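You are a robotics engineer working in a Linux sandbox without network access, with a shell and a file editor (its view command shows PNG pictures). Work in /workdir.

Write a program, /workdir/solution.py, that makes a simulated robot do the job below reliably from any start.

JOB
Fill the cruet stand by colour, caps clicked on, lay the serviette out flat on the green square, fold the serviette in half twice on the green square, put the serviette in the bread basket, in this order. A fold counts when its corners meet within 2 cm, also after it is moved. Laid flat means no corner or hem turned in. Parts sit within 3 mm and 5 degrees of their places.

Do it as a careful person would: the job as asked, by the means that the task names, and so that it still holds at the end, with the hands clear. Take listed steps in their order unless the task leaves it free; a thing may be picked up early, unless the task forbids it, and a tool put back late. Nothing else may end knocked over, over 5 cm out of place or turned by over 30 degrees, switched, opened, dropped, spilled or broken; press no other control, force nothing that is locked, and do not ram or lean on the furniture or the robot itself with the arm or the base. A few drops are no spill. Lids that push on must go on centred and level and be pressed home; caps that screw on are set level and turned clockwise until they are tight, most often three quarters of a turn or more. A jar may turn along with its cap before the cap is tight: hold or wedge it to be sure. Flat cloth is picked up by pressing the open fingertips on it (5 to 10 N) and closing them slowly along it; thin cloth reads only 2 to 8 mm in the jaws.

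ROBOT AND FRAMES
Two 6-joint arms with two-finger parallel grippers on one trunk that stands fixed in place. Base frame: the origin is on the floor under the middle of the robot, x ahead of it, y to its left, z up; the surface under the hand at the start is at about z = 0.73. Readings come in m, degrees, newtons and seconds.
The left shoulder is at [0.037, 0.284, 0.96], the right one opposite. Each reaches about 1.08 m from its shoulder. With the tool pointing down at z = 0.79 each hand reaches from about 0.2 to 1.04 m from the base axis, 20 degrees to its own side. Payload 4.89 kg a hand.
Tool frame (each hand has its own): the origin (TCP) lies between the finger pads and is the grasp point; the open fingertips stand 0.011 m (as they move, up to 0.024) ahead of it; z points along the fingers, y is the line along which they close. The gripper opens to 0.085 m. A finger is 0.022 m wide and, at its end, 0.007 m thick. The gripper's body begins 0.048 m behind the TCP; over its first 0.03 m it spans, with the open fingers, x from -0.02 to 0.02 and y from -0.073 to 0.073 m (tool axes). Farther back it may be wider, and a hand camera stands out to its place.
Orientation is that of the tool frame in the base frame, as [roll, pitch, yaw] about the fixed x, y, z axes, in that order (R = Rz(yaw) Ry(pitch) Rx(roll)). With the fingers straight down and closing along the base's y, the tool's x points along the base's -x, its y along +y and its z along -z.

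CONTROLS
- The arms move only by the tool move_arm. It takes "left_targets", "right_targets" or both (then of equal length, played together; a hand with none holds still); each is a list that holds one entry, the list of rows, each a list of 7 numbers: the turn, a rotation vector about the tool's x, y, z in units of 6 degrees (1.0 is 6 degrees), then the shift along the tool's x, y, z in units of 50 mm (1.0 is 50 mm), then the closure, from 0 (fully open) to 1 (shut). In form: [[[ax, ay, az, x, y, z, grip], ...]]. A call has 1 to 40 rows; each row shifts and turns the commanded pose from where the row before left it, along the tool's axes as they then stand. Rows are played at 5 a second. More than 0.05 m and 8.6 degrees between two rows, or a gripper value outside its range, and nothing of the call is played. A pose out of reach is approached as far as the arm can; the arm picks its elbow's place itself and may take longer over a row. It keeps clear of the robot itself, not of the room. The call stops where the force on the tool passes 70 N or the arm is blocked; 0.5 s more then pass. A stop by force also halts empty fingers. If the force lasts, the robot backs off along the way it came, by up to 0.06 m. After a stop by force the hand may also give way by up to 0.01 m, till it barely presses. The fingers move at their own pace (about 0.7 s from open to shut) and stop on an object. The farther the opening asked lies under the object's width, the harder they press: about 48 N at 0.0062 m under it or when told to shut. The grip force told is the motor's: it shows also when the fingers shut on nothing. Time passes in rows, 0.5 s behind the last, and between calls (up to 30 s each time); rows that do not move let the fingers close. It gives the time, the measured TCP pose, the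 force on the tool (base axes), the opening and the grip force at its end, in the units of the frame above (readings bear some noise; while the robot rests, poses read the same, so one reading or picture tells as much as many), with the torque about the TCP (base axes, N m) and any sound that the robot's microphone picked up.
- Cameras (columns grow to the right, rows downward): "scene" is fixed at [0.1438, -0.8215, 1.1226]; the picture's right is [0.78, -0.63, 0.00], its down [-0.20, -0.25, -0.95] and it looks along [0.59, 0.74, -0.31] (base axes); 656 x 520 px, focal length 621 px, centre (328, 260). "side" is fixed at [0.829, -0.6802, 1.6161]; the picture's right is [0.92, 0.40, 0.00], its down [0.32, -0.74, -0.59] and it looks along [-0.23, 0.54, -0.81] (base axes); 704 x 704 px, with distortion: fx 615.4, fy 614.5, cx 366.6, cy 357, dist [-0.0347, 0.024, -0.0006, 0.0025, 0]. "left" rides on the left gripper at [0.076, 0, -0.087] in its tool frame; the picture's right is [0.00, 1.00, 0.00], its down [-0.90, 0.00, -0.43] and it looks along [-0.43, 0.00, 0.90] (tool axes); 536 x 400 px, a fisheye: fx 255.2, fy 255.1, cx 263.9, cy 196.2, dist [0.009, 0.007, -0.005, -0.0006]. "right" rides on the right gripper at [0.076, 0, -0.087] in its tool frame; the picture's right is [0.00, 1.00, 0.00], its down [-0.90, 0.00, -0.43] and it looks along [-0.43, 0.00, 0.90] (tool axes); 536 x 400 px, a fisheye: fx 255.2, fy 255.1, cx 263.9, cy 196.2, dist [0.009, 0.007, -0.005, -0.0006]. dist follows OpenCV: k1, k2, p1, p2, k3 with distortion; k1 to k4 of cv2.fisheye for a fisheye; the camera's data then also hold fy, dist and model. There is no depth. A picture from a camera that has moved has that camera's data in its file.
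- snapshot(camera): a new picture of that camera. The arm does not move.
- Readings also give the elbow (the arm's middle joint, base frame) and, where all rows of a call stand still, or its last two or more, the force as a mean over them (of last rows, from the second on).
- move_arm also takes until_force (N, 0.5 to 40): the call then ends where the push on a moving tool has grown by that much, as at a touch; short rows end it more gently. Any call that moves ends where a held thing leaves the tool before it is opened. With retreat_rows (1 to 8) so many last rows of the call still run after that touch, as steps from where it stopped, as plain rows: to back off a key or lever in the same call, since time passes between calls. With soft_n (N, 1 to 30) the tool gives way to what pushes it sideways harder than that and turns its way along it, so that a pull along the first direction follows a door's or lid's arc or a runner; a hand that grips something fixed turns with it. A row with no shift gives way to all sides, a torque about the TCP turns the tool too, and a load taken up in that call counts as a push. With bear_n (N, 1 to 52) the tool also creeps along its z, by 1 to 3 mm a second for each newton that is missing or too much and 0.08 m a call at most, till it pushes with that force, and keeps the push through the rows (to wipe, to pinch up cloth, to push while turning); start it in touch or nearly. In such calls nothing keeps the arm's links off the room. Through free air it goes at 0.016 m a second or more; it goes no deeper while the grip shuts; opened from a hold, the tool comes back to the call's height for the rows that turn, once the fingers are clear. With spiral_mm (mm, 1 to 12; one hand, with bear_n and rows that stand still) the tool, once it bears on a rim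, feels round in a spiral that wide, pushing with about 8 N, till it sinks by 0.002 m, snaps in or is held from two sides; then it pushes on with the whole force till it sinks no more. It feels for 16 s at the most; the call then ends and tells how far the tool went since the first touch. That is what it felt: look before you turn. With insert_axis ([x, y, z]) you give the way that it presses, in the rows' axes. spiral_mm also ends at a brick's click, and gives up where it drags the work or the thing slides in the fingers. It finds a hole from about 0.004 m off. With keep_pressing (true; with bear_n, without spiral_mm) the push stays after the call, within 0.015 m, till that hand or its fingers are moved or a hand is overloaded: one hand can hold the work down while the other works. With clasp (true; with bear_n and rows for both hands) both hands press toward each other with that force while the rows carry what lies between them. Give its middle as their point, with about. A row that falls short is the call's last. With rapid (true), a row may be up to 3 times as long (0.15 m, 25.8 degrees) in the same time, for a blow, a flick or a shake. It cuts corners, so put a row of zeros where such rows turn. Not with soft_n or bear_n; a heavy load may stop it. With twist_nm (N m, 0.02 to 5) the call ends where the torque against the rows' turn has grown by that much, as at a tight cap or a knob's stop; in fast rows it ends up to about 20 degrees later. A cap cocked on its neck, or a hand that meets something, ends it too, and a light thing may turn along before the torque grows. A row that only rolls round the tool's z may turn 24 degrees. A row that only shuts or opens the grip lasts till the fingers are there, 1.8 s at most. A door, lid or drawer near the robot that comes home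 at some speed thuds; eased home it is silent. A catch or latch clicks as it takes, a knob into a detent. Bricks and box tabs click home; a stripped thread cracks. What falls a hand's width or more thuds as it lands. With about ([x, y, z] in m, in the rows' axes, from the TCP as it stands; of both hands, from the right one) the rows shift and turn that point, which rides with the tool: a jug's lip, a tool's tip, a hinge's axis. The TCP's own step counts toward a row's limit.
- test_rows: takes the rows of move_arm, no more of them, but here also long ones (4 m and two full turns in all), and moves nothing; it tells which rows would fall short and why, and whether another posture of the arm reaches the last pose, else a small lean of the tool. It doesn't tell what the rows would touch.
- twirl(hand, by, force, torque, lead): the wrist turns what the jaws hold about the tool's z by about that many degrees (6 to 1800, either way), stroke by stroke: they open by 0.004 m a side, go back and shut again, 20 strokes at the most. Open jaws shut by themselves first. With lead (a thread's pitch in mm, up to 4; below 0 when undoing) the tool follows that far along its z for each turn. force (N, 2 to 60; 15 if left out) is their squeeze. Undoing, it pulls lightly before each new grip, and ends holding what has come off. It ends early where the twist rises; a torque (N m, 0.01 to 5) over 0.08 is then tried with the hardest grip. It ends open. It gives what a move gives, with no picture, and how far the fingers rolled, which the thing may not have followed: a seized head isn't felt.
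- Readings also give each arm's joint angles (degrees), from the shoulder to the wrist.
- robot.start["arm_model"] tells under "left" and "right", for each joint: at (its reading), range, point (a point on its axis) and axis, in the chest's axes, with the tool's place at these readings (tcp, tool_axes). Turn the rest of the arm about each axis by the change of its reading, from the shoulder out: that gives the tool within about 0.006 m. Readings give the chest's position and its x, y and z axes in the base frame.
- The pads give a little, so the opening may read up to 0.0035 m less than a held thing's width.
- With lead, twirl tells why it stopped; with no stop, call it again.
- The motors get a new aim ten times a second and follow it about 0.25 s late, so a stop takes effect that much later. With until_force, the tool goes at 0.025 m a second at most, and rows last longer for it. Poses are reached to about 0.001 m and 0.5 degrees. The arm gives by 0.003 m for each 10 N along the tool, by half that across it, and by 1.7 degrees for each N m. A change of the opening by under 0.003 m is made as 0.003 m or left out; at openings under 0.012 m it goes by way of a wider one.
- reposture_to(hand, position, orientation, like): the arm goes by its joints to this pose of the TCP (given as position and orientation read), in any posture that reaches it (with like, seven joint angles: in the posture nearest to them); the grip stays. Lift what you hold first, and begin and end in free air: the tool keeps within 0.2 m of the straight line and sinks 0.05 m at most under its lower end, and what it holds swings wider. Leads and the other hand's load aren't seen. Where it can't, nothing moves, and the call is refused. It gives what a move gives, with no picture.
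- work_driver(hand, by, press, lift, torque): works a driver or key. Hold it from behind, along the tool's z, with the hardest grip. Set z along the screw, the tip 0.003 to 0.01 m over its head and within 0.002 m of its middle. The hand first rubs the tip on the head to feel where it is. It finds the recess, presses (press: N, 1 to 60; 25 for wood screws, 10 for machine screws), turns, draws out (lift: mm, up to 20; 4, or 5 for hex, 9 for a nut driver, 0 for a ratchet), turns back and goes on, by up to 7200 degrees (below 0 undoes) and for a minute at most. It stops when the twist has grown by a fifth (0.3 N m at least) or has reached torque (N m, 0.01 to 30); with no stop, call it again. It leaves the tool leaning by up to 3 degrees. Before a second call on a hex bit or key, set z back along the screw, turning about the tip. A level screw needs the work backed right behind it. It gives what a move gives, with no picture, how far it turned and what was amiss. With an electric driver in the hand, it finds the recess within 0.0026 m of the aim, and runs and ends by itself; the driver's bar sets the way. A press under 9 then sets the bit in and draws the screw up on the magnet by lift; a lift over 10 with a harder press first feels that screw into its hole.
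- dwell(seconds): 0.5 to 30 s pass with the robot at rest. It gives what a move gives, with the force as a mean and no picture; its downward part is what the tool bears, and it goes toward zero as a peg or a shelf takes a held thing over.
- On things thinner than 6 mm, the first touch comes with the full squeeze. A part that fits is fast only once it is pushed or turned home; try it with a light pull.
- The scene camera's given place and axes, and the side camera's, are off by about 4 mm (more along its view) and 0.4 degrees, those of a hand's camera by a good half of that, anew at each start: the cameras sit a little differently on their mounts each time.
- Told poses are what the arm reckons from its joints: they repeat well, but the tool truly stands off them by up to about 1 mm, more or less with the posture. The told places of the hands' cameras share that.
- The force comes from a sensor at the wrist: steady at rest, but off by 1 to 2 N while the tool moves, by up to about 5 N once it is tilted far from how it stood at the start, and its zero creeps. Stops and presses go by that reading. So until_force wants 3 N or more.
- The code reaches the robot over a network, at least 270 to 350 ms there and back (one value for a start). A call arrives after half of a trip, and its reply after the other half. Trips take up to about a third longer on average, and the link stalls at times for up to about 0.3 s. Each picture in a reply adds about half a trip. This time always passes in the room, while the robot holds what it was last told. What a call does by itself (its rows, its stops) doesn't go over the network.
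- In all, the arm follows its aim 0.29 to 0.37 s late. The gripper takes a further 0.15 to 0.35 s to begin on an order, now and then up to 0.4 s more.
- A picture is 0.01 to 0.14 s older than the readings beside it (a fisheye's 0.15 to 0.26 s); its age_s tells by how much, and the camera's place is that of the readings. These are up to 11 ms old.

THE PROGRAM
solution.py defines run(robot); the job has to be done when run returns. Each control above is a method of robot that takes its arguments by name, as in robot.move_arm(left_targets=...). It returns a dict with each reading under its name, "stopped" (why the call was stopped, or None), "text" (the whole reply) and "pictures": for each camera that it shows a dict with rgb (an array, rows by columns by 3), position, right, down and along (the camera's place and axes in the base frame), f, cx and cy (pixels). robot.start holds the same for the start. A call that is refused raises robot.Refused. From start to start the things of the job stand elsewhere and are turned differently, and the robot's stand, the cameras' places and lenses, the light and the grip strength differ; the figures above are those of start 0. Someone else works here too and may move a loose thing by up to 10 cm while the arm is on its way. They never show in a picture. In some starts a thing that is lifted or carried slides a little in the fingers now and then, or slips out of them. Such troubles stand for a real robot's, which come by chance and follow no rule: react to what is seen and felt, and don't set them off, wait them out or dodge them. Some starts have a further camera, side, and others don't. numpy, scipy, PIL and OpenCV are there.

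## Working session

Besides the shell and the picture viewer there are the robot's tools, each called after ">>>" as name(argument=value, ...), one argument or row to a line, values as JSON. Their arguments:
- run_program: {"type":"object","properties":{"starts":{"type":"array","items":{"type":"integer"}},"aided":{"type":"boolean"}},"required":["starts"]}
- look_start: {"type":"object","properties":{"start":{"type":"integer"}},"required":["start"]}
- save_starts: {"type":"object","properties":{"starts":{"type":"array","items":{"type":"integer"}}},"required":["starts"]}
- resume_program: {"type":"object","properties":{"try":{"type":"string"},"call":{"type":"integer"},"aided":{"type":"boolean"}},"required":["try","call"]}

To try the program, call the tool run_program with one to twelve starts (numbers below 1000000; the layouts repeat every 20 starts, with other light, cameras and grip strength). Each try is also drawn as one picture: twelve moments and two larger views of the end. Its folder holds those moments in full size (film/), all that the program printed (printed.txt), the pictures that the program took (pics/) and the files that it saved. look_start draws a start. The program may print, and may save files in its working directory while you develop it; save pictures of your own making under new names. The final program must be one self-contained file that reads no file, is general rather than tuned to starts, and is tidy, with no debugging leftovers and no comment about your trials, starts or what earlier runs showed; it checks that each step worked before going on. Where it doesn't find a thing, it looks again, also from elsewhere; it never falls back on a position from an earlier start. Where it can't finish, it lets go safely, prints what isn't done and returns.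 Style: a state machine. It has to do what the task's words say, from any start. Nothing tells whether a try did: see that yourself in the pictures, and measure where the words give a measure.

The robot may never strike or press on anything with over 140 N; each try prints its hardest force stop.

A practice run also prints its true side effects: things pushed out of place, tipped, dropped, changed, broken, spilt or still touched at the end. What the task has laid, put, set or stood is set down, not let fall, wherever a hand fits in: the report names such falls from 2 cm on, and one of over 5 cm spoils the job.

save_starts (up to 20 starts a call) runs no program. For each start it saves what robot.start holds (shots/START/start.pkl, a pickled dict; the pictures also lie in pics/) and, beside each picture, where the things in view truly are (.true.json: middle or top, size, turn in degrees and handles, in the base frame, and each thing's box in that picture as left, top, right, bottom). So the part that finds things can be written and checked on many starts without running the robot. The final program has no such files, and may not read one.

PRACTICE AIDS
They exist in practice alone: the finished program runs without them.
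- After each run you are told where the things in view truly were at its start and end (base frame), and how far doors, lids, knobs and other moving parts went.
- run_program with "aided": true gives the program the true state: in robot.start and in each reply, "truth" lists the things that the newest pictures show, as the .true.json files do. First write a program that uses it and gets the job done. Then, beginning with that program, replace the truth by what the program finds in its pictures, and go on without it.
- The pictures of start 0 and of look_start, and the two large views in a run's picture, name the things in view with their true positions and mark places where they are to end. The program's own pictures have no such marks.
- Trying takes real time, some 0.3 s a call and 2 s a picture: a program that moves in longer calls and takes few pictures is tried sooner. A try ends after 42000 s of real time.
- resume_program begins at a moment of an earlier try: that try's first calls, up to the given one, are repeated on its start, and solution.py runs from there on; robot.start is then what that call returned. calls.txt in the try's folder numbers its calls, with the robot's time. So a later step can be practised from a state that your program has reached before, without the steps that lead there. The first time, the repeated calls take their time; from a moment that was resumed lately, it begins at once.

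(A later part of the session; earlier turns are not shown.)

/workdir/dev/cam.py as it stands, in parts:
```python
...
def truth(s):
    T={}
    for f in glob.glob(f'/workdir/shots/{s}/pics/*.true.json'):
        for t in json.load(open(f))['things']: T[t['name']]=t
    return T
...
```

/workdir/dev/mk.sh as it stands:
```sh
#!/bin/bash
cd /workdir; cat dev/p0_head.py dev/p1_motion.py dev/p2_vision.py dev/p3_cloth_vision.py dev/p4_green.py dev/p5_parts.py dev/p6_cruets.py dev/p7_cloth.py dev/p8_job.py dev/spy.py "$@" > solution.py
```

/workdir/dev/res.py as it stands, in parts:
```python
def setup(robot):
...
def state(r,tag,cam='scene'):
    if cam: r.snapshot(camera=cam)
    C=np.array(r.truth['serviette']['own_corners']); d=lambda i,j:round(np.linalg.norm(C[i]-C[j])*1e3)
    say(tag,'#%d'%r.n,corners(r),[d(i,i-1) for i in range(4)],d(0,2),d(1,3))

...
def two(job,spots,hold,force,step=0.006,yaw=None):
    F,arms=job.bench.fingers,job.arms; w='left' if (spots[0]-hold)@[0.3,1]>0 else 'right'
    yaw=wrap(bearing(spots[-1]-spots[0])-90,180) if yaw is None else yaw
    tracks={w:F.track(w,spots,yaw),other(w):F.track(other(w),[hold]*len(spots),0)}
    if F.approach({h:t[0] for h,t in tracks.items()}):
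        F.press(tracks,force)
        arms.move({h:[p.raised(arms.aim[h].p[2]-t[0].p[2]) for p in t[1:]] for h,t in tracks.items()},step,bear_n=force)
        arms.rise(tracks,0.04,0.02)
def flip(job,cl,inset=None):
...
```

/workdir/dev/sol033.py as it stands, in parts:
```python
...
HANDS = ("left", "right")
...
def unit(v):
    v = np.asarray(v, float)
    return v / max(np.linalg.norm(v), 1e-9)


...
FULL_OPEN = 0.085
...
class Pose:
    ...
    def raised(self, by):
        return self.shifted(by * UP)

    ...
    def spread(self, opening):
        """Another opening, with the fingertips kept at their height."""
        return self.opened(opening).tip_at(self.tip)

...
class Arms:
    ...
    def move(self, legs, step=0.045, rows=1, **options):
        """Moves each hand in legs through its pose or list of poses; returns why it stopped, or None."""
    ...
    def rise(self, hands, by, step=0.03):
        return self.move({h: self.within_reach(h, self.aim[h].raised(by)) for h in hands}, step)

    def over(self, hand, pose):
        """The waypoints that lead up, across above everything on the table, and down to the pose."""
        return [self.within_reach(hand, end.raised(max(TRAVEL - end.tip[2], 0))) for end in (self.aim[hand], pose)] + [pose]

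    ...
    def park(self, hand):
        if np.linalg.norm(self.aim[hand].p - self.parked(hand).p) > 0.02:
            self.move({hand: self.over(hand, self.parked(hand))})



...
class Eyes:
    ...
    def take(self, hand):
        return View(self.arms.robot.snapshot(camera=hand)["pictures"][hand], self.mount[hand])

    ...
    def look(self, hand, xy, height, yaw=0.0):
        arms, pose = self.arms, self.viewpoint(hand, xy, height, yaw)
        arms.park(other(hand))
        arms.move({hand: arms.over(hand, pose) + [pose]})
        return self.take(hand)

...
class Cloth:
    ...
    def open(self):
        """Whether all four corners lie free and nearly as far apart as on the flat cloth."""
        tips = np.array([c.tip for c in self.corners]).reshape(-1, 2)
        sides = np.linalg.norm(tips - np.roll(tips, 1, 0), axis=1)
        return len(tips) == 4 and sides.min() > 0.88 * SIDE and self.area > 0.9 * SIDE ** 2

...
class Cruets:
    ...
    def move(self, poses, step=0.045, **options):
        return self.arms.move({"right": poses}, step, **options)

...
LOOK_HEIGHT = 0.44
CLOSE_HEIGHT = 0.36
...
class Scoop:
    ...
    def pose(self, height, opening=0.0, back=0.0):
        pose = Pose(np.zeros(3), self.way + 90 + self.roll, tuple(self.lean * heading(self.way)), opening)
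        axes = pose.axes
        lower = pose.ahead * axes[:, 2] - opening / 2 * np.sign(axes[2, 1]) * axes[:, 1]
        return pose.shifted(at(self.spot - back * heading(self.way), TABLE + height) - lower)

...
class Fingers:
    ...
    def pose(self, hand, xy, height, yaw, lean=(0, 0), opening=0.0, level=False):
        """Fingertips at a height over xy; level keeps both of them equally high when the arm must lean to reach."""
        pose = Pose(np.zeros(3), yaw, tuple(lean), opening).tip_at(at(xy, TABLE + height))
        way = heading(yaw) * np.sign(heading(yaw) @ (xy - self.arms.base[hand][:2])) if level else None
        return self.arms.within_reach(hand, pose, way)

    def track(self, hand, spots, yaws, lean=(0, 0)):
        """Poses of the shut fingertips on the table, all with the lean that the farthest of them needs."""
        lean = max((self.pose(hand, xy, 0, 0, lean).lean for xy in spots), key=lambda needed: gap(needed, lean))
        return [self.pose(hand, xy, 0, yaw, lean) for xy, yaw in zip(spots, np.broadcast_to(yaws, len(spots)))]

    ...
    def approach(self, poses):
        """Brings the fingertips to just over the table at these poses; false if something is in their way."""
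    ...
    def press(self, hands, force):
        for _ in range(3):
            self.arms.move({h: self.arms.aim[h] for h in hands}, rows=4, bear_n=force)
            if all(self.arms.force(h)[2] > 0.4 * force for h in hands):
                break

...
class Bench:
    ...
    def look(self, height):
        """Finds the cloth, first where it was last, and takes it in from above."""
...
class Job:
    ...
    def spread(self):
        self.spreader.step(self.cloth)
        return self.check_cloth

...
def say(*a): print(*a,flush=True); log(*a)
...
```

View /tmp/a.png

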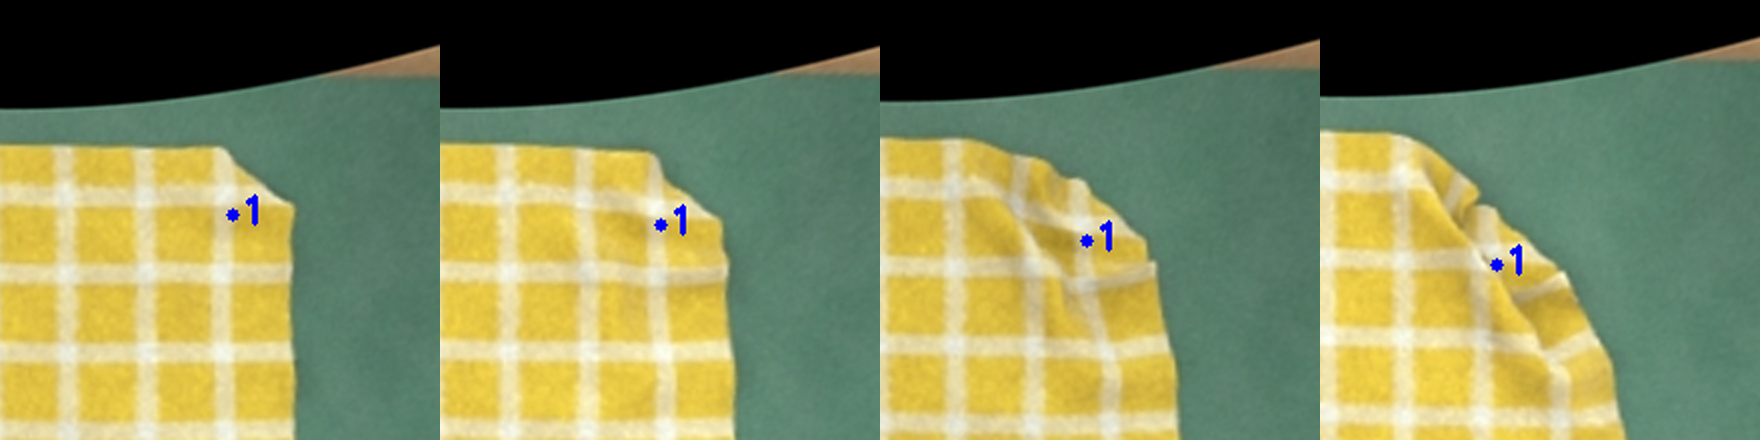

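```bash
cd /workdir; cat > /tmp/ears.py <<'E'
import re,sys,json,glob,numpy as np
for f in sys.argv[1:]:
    print('==',f)
    C=None; op=''; press=[]
    for l in open(f):
        if l.startswith('DO '): op+=l.split()[1][:6]+' '
        m=re.search(r"bear_n",l)
        if m and C is not None:
            for h,p in re.findall(r'([LR])\[([^\]]+)\] F',l):
                p=np.array(eval(p))[:2]*1e3
                if h not in [a for a,_,_ in press]:
                    d=np.linalg.norm(C[:,:2]-p,axis=1); press.append((h,int(np.argmin(d)),int(d.min())))
        if l.startswith('LOOK'): lk=l.split()[1]; nc=l.split()[4]; pic=l.split()[-1]
        if l.startswith('TRUE'):
            C=np.array(json.loads(re.search(r'\[\[.*\]\]',l).group(0)),float); o=l.split()[1]
            S=l[l.index('sides'):].strip()
            print(lk.rjust(2),pic,op[-14:].ljust(14),' '.join(f'{h}{c}:{d}' for h,c,d in press).ljust(14),o.ljust(4),nc,S,(C[:,2]-731).astype(int).tolist()); op=''; press=[]
E
python3 /tmp/ears.py runs/033_start{169,172,174,176,178}/log.txt
```

```text
== runs/033_start169/log.txt
 1 153 ick pick pick                 0.35 0 sides [132, 98, 168, 156] diags 211 176 [0, 0, 0, 0]
 2 160 tease          L0:37          0.38 1 sides [190, 108, 170, 150] diags 229 210 [0, 0, 0, 0]
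 3 169 tease          L0:12          0.63 2 sides [221, 203, 200, 216] diags 346 236 [0, 2, 0, 4]
 4 178 tease          L2:23          0.87 3 sides [257, 244, 292, 250] diags 410 323 [0, 0, 0, 0]
 5 196 lift_a         L1:32 R2:37    0.95 3 sides [280, 287, 293, 250] diags 415 368 [0, 1, 4, 0]
 6 205 peel           L3:22          0.78 2 sides [281, 291, 290, 164] diags 395 317 [0, 2, 0, 0]
 7 223 lift_a         L1:32 R0:34    0.93 3 sides [285, 290, 266, 262] diags 405 374 [4, 8, 0, 0]
 8 233 peel           L3:29          0.87 3 sides [279, 290, 259, 255] diags 397 368 [4, 7, 0, -5]
 9 251 lift_a         L1:35 R0:36    0.96 3 sides [276, 291, 289, 254] diags 417 365 [7, 3, 5, 0]
10 270 lift_a set_do  L1:33 R2:34    0.31 0 sides [176, 168, 144, 135] diags 310 13 [4, 2, 19, 2]
11 277 tease          L2:37          0.32 0 sides [155, 168, 160, 172] diags 326 21 [3, 2, 9, 0]
12 286 tease          L0:25          0.33 0 sides [209, 197, 182, 170] diags 379 12 [0, 2, 10, 1]
13 293 tease          L2:45          0.33 0 sides [168, 179, 194, 205] diags 372 19 [0, 3, 7, 0]
14 300 tease          L0:21          0.33 1 sides [187, 191, 192, 197] diags 383 13 [1, 3, 10, 0]
15 315 lift_a set_do  L1:69          0.34 1 sides [180, 189, 193, 203] diags 381 10 [0, 1, 9, 0]
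16 328 shake_         L1:50          0.23 0 sides [85, 73, 78, 22] diags 102 56 [0, 0, 8, 5]
17 335 tease          L0:24          0.33 1 sides [93, 113, 191, 213] diags 301 53 [0, 7, 9, 7]
18 344 tease          L2:87          0.37 0 sides [125, 93, 203, 181] diags 295 55 [8, 2, 5, 0]
19 351 tease          L0:25          0.41 0 sides [231, 181, 224, 209] diags 388 58 [2, 0, 2, 3]
20 358 tease          L3:3           0.71 3 sides [279, 141, 256, 224] diags 393 204 [6, 1, 0, 0]
21 376 lift_a         L2:42 R3:27    0.75 1 sides [265, 150, 283, 212] diags 380 264 [8, 5, 0, 7]
22 387 tease          L0:19          0.75 1 sides [268, 169, 273, 209] diags 387 260 [6, 2, 0, 6]
23 405 lift_a         L3:41 R0:45    0.74 3 sides [264, 238, 228, 128] diags 314 288 [6, 0, 0, 1]
24 432 lift_a set_do  L1:34 R0:45    0.67 2 sides [260, 182, 244, 148] diags 333 265 [8, 0, 0, 3]
25 450 lift_a         L3:24 R3:117   0.77 2 sides [257, 285, 194, 168] diags 351 273 [9, 0, 0, 8]
26 468 lift_a         L3:106 R0:29   0.61 1 sides [189, 276, 262, 209] diags 396 202 [9, 0, 0, 8]
27 475 tease          L0:18          0.62 2 sides [204, 287, 196, 205] diags 405 165 [3, 10, 0, 8]
28 493 lift_a         L2:30 R1:21    0.74 2 sides [243, 263, 203, 234] diags 393 261 [5, 0, 3, 15]
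== runs/033_start172/log.txt
 1 212 ick pick pick                 0.37 2 sides [99, 87, 161, 207] diags 196 174 [0, 0, 0, 0]
 2 221 tease          L0:36          0.49 1 sides [211, 107, 166, 229] diags 246 240 [0, 0, 0, 0]
 3 232 tease          L3:22          0.62 2 sides [220, 111, 224, 291] diags 264 304 [0, 0, 0, 0]
 4 251 lift_a         L3:32 R2:36    0.93 3 sides [238, 246, 296, 291] diags 342 408 [-1, 0, 3, 1]
 5 269 lift_a set_do  L2:34 R1:36    0.4  1 sides [161, 103, 214, 159] diags 311 58 [8, 7, 12, 4]
 6 278 tease          L2:31          0.41 1 sides [160, 102, 242, 188] diags 337 58 [8, 4, 0, 1]
 7 287 tease          L0:20          0.41 1 sides [177, 104, 241, 176] diags 338 73 [0, 6, 0, 0]
 8 306 lift_a         L1:69 R0:37    0.66 2 sides [267, 100, 285, 184] diags 351 257 [4, 4, 17, 4]
 9 328 lift_a         L1:60 R0:37    0.82 2 sides [240, 141, 280, 256] diags 402 213 [6, 1, 4, 0]
10 337 tease          L0:19          0.83 2 sides [246, 147, 279, 255] diags 411 206 [2, 2, 4, 0]
11 352 lift_a set_do  L3:14          0.8  2 sides [234, 148, 278, 250] diags 406 201 [2, 2, 4, 0]
12 370 lift_a         L3:17 R0:44    0.81 2 sides [241, 246, 236, 192] diags 360 279 [5, 1, 6, 0]
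13 385 tease          L0:18          0.94 2 sides [248, 248, 255, 248] diags 413 281 [3, 1, 6, 0]
14 403 lift_a         L3:24 R0:44    0.84 2 sides [243, 254, 219, 236] diags 388 276 [2, 1, 4, 0]
15 413 shake_         L3:68          0.34 0 sides [43, 154, 85, 94] diags 70 169 [2, 0, -1, 0]
16 422 tease          L1:12          0.38 0 sides [57, 172, 94, 118] diags 78 208 [0, 0, 0, 1]
17 429 tease          L3:21          0.57 0 sides [155, 159, 100, 149] diags 87 248 [0, 1, 0, 1]
18 436 tease          L1:18          0.75 0 sides [158, 225, 152, 147] diags 137 297 [0, 1, 0, 0]
19 443 tease          L3:25          0.76 0 sides [193, 183, 142, 167] diags 126 307 [0, 1, 0, 0]
20 450 tease          L1:19          0.76 0 sides [171, 222, 149, 160] diags 142 308 [0, 1, 0, 0]
21 457 tease          L3:18          0.79 1 sides [227, 210, 147, 162] diags 173 307 [0, 1, 0, 0]
22 466 tease          L1:26          0.8  0 sides [220, 214, 166, 149] diags 176 311 [0, 1, 0, 0]
23 473 tease          L0:81          0.84 0 sides [218, 212, 152, 211] diags 253 303 [0, 1, 0, 0]
24 480 tease          L2:37          0.87 1 sides [244, 262, 154, 209] diags 306 302 [3, 0, 0, 0]
25 501 lift_a set_do  L0:41 R1:32    0.81 1 sides [229, 242, 154, 203] diags 294 287 [7, 1, 0, 0]
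26 521 lift_a         L0:26 R1:24    0.89 1 sides [247, 257, 191, 214] diags 338 301 [0, 1, 0, 0]
27 530 tease          L0:21          0.91 1 sides [251, 257, 205, 236] diags 367 299 [1, 1, 0, 0]
28 539 tease          L0:20          0.92 2 sides [248, 263, 254, 244] diags 409 295 [0, 1, 0, 0]
29 550 tease          L2:24          0.91 2 sides [247, 257, 260, 245] diags 411 291 [0, 0, 2, 0]
== runs/033_start174/log.txt
 1 156 ick pick pick                 0.3  2 sides [66, 77, 163, 187] diags 181 138 [0, 1, 0, 1]
 2 165 tease          L0:31          0.33 2 sides [163, 81, 163, 168] diags 204 197 [0, 0, 0, 2]
 3 176 tease          L3:23          0.51 2 sides [222, 73, 182, 281] diags 201 287 [0, 0, 0, 3]
 4 194 lift_a         L3:33 R2:36    0.9  3 sides [251, 235, 289, 290] diags 334 411 [2, 0, 3, 0]
 5 212 lift_a         L3:34 R2:38    0.93 2 sides [251, 238, 287, 293] diags 350 401 [0, 0, 2, 2]
 6 230 lift_a         L3:34 R2:34    0.98 3 sides [282, 254, 297, 294] diags 381 414 [0, 0, 4, 3]
 7 239 peel           L0:24          0.85 4 sides [273, 228, 295, 290] diags 385 380 [-3, 0, 2, 3]
 8 257 lift_a         L3:35 R0:45    0.79 3 sides [294, 225, 270, 272] diags 398 350 [0, 0, 3, 9]
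 9 275 lift_a         L3:32 R0:35    0.88 3 sides [289, 234, 294, 264] diags 396 369 [2, 0, 0, 9]
10 284 tease          L1:19          0.89 3 sides [286, 233, 297, 264] diags 393 373 [2, 0, 0, 9]
11 302 lift_a         L0:37 R1:24    0.77 3 sides [293, 234, 274, 170] diags 329 362 [7, 0, 4, 5]
12 320 lift_a         L0:33 R1:33    0.8  4 sides [293, 235, 284, 161] diags 318 375 [5, 0, 4, 4]
13 329 tease          L2:43          0.77 4 sides [289, 218, 283, 152] diags 310 365 [4, 1, 0, 4]
14 347 lift_a         L3:31 R2:44    0.72 3 sides [290, 234, 278, 149] diags 311 366 [5, 0, 0, 4]
15 366 lift_a         L3:35 R0:36    0.94 2 sides [291, 253, 270, 271] diags 401 366 [4, 0, 1, 3]
16 377 tease          L0:22          0.92 3 sides [282, 240, 260, 284] diags 409 340 [4, 2, 3, 3]
17 387 shake_         L1:85          0.39 3 sides [53, 209, 57, 212] diags 170 243 [0, 0, 0, 3]
18 396 tease          L0:56          0.45 2 sides [58, 240, 59, 229] diags 194 266 [0, 0, 1, 5]
19 405 tease          L1:73          0.44 2 sides [58, 225, 51, 224] diags 188 252 [1, 0, 1, 5]
20 423 lift_a         L2:68 R0:31    0.6  2 sides [272, 163, 153, 179] diags 238 292 [10, 0, 0, 3]
21 436 tease          L0:18          0.88 3 sides [288, 267, 206, 272] diags 374 353 [4, 0, 0, 3]
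22 449 tease          L2:17          0.87 3 sides [285, 261, 219, 276] diags 376 356 [5, 0, 0, 4]
23 467 lift_a set_do  L0:32 R3:39    0.33 0 sides [201, 152, 145, 89] diags 283 58 [12, 5, 0, 16]
24 474 tease          L2:24          0.34 0 sides [208, 154, 146, 85] diags 286 62 [16, 2, 0, 11]
25 481 tease          L0:55          0.37 0 sides [222, 173, 147, 95] diags 316 59 [10, 6, 0, 12]
== runs/033_start176/log.txt
 1 153 ick pick pick                 0.31 1 sides [105, 87, 165, 156] diags 196 157 [0, 0, 0, 0]
 2 162 tease          L0:25          0.44 2 sides [187, 102, 167, 208] diags 222 236 [0, 0, 0, 0]
 3 180 lift_a         L3:34 R2:22    0.91 4 sides [286, 284, 272, 229] diags 365 390 [0, 0, 5, 0]
 4 198 lift_a         L0:35 R1:33    0.86 2 sides [264, 291, 272, 243] diags 383 372 [10, 0, 0, 0]
 5 216 lift_a         L0:35 R1:38    0.94 3 sides [279, 295, 270, 251] diags 386 388 [4, 1, 0, 0]
 6 227 tease          L1:23          0.95 3 sides [294, 291, 283, 238] diags 376 404 [4, 0, 1, 0]
 7 246 lift_a         L3:36 R2:14    0.82 2 sides [220, 262, 288, 255] diags 328 391 [0, 0, 5, 1]
 8 264 lift_a         L0:50 R1:34    0.84 3 sides [258, 294, 290, 213] diags 379 362 [0, 2, 0, 12]
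 9 273 tease          L2:19          0.91 3 sides [283, 289, 291, 230] diags 404 367 [1, 3, 0, 8]
10 291 lift_a         L0:36 R1:34    0.91 4 sides [270, 291, 291, 258] diags 410 373 [10, 1, 0, 0]
11 300 square         L3:4 R0:19     0.94 4 sides [277, 294, 290, 262] diags 414 378 [2, 1, 0, 0]
12 309 square         L2:20 R1:25    0.98 3 sides [276, 295, 293, 275] diags 415 389 [4, 0, 0, 0]
13 327 lift_a         L0:32 R1:34    0.94 4 sides [273, 294, 288, 255] diags 415 367 [3, 2, 0, 0]
14 336 square         L3:1 R0:23     0.95 4 sides [276, 293, 288, 261] diags 415 374 [3, 2, 0, 0]
15 345 square         L2:20 R1:24    1.0  3 sides [275, 296, 292, 274] diags 416 387 [5, 0, 0, 0]
16 365 lift_a         L0:33 R1:33    0.32 0 sides [286, 261, 94, 82] diags 207 77 [3, -1, 5, 19]
17 372 tease          L1:51          0.37 2 sides [275, 250, 114, 83] diags 200 89 [0, 0, 5, 21]
18 390 lift_a         L3:23 R1:46    0.55 1 sides [271, 227, 103, 52] diags 253 154 [0, 0, 0, 8]
19 408 lift_a         L3:15 R0:33    0.74 2 sides [274, 288, 249, 101] diags 312 311 [3, 3, 12, 6]
20 415 tease          L1:19          0.77 2 sides [276, 293, 270, 113] diags 334 322 [3, 0, 8, 9]
21 433 lift_a         L1:34 R0:34    0.95 3 sides [276, 291, 285, 236] diags 393 375 [4, 0, 2, 7]
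22 442 peel           L2:32          0.85 3 sides [276, 291, 278, 190] diags 382 343 [2, 1, -1, 10]
23 453 shake_         L1:93          0.38 1 sides [55, 218, 95, 179] diags 148 230 [0, 0, 5, 7]
24 462 tease          L0:58          0.37 1 sides [30, 194, 94, 167] diags 138 218 [0, 0, 5, 4]
== runs/033_start178/log.txt
 1 153 ick pick pick                 0.31 1 sides [77, 94, 160, 171] diags 193 146 [0, 2, 0, 0]
 2 162 tease          L0:34          0.36 1 sides [100, 101, 177, 179] diags 215 166 [0, 2, 0, 0]
 3 171 tease          L0:19          0.39 1 sides [105, 104, 193, 190] diags 225 178 [0, 2, 0, 0]
 4 180 tease          L2:29          0.54 3 sides [177, 156, 279, 201] diags 325 239 [0, 13, 0, 0]
 5 189 tease          L1:13          0.6  4 sides [281, 180, 286, 141] diags 315 335 [0, 2, 0, 2]
 6 207 lift_a         L0:35 R3:34    0.98 3 sides [293, 262, 265, 292] diags 419 364 [6, 0, 0, 0]
 7 218 peel           L1:14          0.96 3 sides [293, 244, 264, 292] diags 417 350 [6, 0, 0, 0]
 8 236 lift_a         L3:36 R2:35    0.97 3 sides [293, 274, 273, 286] diags 413 383 [5, 0, 3, 2]
 9 247 peel           L1:22          0.97 3 sides [291, 273, 272, 287] diags 412 381 [4, 0, 3, 3]
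10 265 lift_a         L3:34 R2:36    0.93 2 sides [291, 277, 245, 278] diags 394 377 [3, 0, 0, 1]
11 284 lift_a         L0:32 R1:25    0.98 3 sides [294, 277, 279, 290] diags 413 392 [9, 0, 5, 4]
12 293 tease          L2:22          0.97 3 sides [293, 274, 278, 287] diags 413 387 [9, 0, 3, 5]
13 311 lift_a         L3:34 R2:35    0.96 3 sides [283, 274, 277, 287] diags 413 379 [9, 0, 4, 14]
14 329 lift_a         L0:31 R1:25    0.96 3 sides [289, 275, 272, 290] diags 413 382 [5, 0, 5, 5]
15 338 tease          L2:23          0.95 3 sides [288, 271, 276, 289] diags 415 379 [6, 0, 4, 4]
16 356 lift_a         L0:33 R3:40    0.89 1 sides [283, 276, 267, 235] diags 390 360 [5, 0, 0, 0]
17 366 shake_         L1:96          0.4  1 sides [228, 25, 158, 101] diags 140 250 [0, 4, 1, 0]
18 375 tease          L3:17          0.55 1 sides [253, 77, 139, 204] diags 129 312 [0, 0, 1, 0]
19 384 tease          L1:16          0.59 1 sides [235, 127, 174, 191] diags 120 345 [0, 0, 0, 1]
20 393 tease          L3:22          0.61 1 sides [256, 118, 173, 201] diags 135 352 [0, 0, 0, 1]
21 402 tease          L0:62          0.57 1 sides [243, 100, 166, 187] diags 136 324 [0, 0, 0, 1]
22 413 tease          L3:22          0.59 2 sides [255, 113, 169, 193] diags 128 346 [0, 0, 0, 2]
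23 431 lift_a         L0:129 R3:29   0.5  1 sides [171, 151, 53, 277] diags 166 290 [0, 0, 8, 9]
24 444 tease          L0:97          0.84 2 sides [253, 139, 275, 280] diags 281 366 [0, 0, 3, 1]
25 453 tease          L2:23          0.88 2 sides [262, 173, 277, 285] diags 330 367 [0, 0, 2, 2]
26 462 tease          L0:31          0.89 3 sides [278, 185, 273, 287] diags 344 373 [0, 0, 3, 7]
27 480 lift_a set_do  L3:29 R2:33    0.53 0 sides [209, 159, 76, 255] diags 85 323 [5, 7, 10, 14]
28 487 tease          L0:24          0.53 0 sides [220, 158, 75, 264] diags 86 330 [8, 8, 10, 17]
29 494 tease          L3:57          0.54 0 sides [218, 160, 78, 260] diags 86 332 [8, 7, 11, 13]
```

```bash
cd /workdir; python3 - <<'E'
import cv2,glob,numpy as np
rows=[]
for s,ks in ((178,(3,4,5,6,11)),(176,(1,2,3,4,12)),(174,(1,2,3,4,9)),(169,(1,3,4,5,7))):
    rows.append(np.hstack([cv2.resize(cv2.imread(f'runs/033_start{s}/look_{k:02d}.png'),(400,400),interpolation=cv2.INTER_AREA) for k in ks]))
cv2.imwrite('/tmp/a.png',np.vstack(rows))
E
```

```text
(no output)
```

View /tmp/a.png

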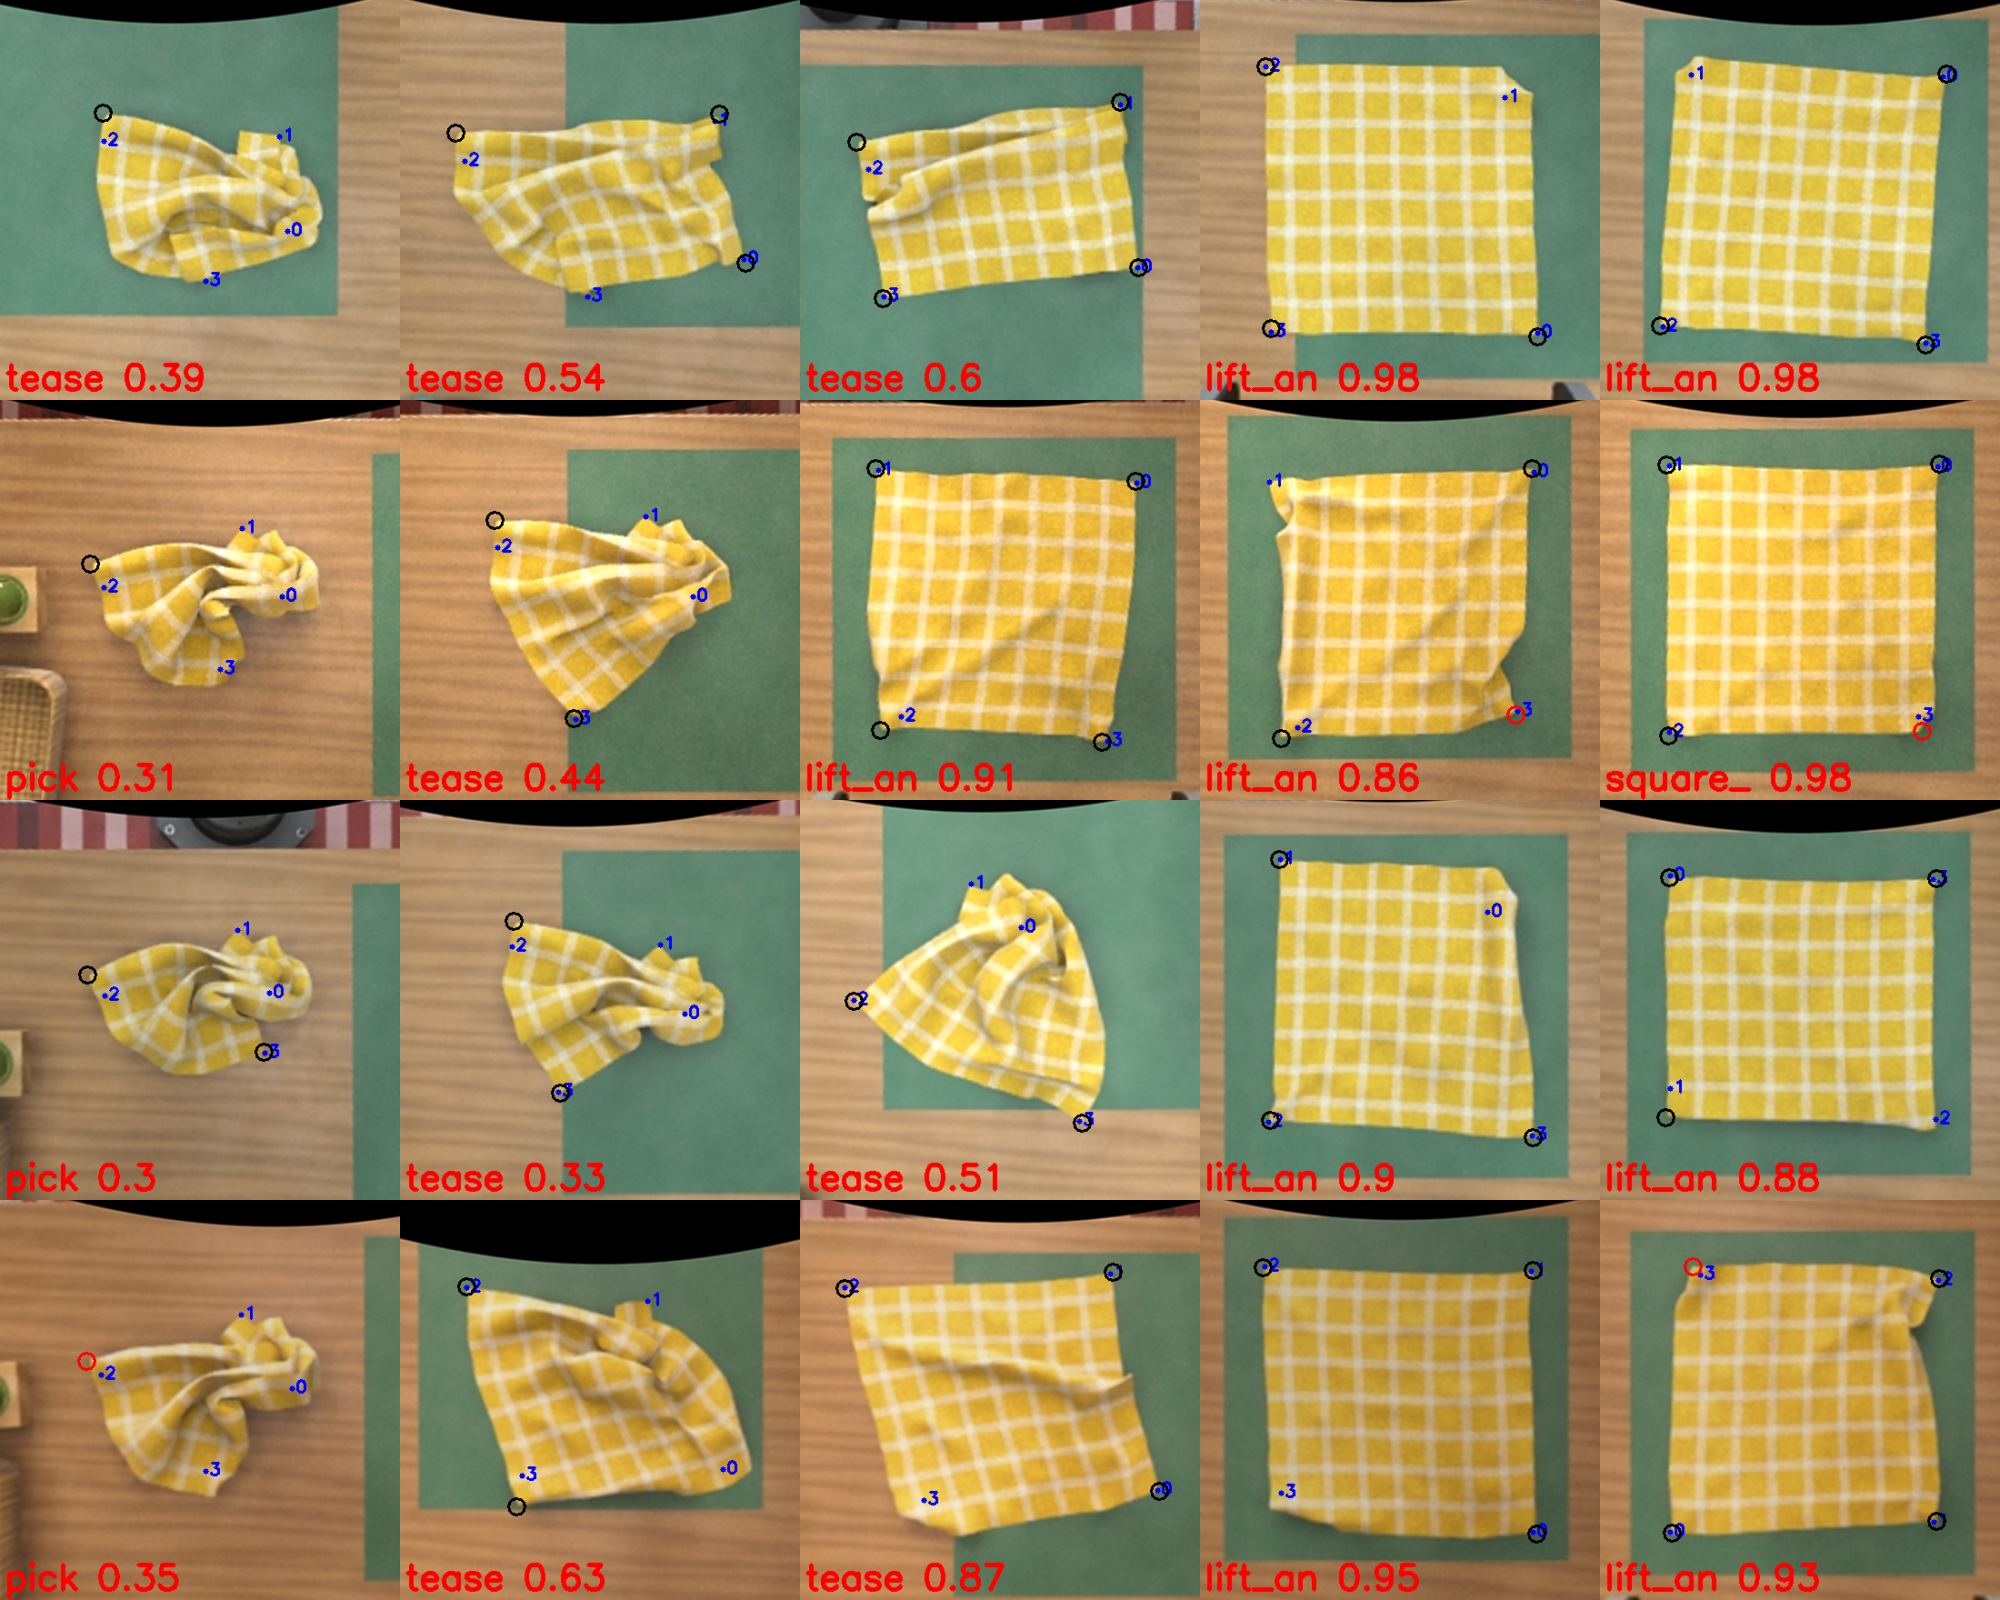

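```bash
cd /workdir; cat >> dev/res.py <<'E'
def one(job,spots,force,yaw,step=0.004):
    F,arms=job.bench.fingers,job.arms; w='left'
    tracks={w:F.track(w,spots,yaw)}
    if F.approach({h:t[0] for h,t in tracks.items()}):
        F.press(tracks,force)
        arms.move({h:[p.raised(arms.aim[h].p[2]-t[0].p[2]) for p in t[1:]] for h,t in tracks.items()},step,bear_n=force)
        arms.rise(tracks,0.04,0.02)
def closeup(job,r,xy,yaw,c=None):
    F,arms=job.bench.fingers,job.arms; arms.park('right')
    arms.move({'left':arms.over('left',F.pose('left',xy,0.03,yaw,opening=FULL_OPEN))}); v=job.eyes.take('left')
    closeup.k=getattr(closeup,'k',0)+1
    im=cv2.resize(np.ascontiguousarray(v.picture['rgb'][120:290,170:360,::-1]),None,fx=3,fy=3,interpolation=cv2.INTER_CUBIC)
    cv2.imwrite(f'close_{closeup.k:02d}.png',im)
def geometry(r,c):
    C=np.array(r.truth['serviette']['own_corners'])[:,:2]
    ideal=C[(c+1)%4]+C[c-1]-C[c-2]; out=unit(ideal-C[c-2]); return ideal,out,C[c]
E
cat > dev/e24.py <<'E'
def run(robot):
    r,job=setup(robot); b,S,arms,F=job.bench,job.spreader,job.arms,job.bench.fingers
    state(r,'start',None); c=1; ideal,out,tip=geometry(r,c)
    closeup(job,r,tip,0); closeup(job,r,tip,-90)
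    cl=b.look(LOOK_HEIGHT)
    lay=flip(job,cl); state(r,'laid',None)
    arms.move({h:arms.aim[h].spread(0.03) for h in HANDS},rows=3); arms.rise(HANDS,0.05); b.where=lay.centre
    cl=b.look(CLOSE_HEIGHT); state(r,'flipped',None)
    ideal,out,tip=geometry(r,c); closeup(job,r,tip,0); closeup(job,r,tip,-90)
    for force in (6,12):
        ideal,out,tip=geometry(r,c); say(ideal,out,tip)
        two(job,[tip+0.002*out,tip+0.075*out],tip-0.2*out,force)
        cl=b.look(CLOSE_HEIGHT); state(r,'wipe top %d'%force,None)
        ideal,out,tip=geometry(r,c); closeup(job,r,tip,0)
        if len(cl.corners)==4: break
E
dev/mk.sh dev/lab7.py dev/mounts.py dev/res.py dev/e24.py
```

```text
(no output)
```

>>> resume_program(
  try="033_start178",
  call=207,
  aided=true,
)

```text
start 178: the program ran to its end; ended at 585 s after 46 calls; force stops 0; side effects: none; picture: runs/039_start178/film.png
truly, at the start (base frame, m): cruet stand middle [0.586, -0.313, 0.742], turned -97.0 degrees; oil cruet middle [0.47, -0.45, 0.78], turned -58.0 degrees; vinegar cruet middle [0.419, -0.154, 0.78], turned 76.0 degrees; salt cruet middle [0.481, -0.242, 0.757], turned -83.0 degrees; pepper cruet middle [0.481, -0.309, 0.757], turned -92.0 degrees; oil cap middle [0.411, -0.315, 0.739], turned -37.0 degrees; vinegar cap middle [0.493, -0.359, 0.739], turned 61.0 degrees; salt cap middle [0.392, -0.414, 0.739], turned 79.0 degrees; pepper cap middle [0.415, -0.244, 0.739], turned 114.0 degrees; serviette middle [0.571, -0.003, 0.746], its own corners [[0.594, 0.06, 0.731], [0.504, 0.034, 0.733], [0.533, -0.123, 0.731], [0.647, 0.004, 0.731]], 31% lying open; green square top [0.6, 0.35, 0.73], turned -90.0 degrees; basket top [0.753, -0.32, 0.734], turned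 -90.0 degrees; bread basket middle [0.753, -0.32, 0.75], turned -90.0 degrees
truly, at the end (base frame, m): cruet stand middle [0.587, -0.313, 0.742], turned -97.0 degrees; oil cruet middle [0.599, -0.221, 0.788], turned -55.0 degrees; vinegar cruet middle [0.591, -0.286, 0.788], turned 79.0 degrees; salt cruet middle [0.583, -0.349, 0.765], turned -81.0 degrees; pepper cruet middle [0.576, -0.409, 0.765], turned -89.0 degrees; oil cap middle [0.599, -0.221, 0.838], turned -94.0 degrees; vinegar cap middle [0.591, -0.286, 0.838], turned 65.0 degrees; salt cap middle [0.583, -0.349, 0.793], turned 43.0 degrees; pepper cap middle [0.576, -0.409, 0.793], turned -23.0 degrees; serviette middle [0.609, 0.301, 0.734], its own corners [[0.558, 0.421, 0.744], [0.672, 0.445, 0.748], [0.777, 0.189, 0.732], [0.529, 0.158, 0.755]], 73% lying open; green square top [0.6, 0.35, 0.73], turned -90.0 degrees; basket top [0.753, -0.32, 0.734], turned -90.0 degrees; peg middle [1.04, 0.45, 0.738], turned -6.0 degrees; peg middle [1.045, 0.395, 0.738], turned 5.0 degrees; peg tin middle [1.06, 0.54, 0.75], turned -90.0 degrees; bread basket middle [0.753, -0.32, 0.75], turned -90.0 degrees
start #1 [[738,426,737],[479,390,731],[445,127,731],[737,133,731]] [293, 262, 265, 292] 419 364
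laid #17 [[521,421,747],[695,409,755],[771,180,732],[529,156,748]] [265, 175, 242, 244] 348 303
flipped #22 [[536,414,750],[696,410,755],[771,180,732],[524,150,756]] [264, 160, 243, 250] 332 312
[0.783 0.444] [0.66103054 0.75035899] [0.696 0.41 ]
wipe top 6 #34 [[573,419,738],[732,454,746],[768,180,732],[520,156,755]] [269, 163, 277, 250] 309 366
[0.821 0.443] [0.72373754 0.69007533] [0.732 0.454]
wipe top 12 #44 [[558,421,744],[672,445,748],[777,189,732],[529,158,755]] [265, 117, 277, 251] 319 321
```

```bash
cd /workdir; python3 - <<'E'
import cv2,glob,numpy as np
L=[cv2.resize(cv2.imread(f),(510,510)) for f in sorted(glob.glob('runs/039_start178/look_*.png'))]
C=[cv2.resize(cv2.imread(f),(510,456)) for f in sorted(glob.glob('runs/039_start178/close_*.png'))]
print(len(L),len(C))
cv2.imwrite('/tmp/a.png',np.vstack([np.hstack(L[:4]),np.hstack(C[:4])]))
E
```

```text
4 6
```

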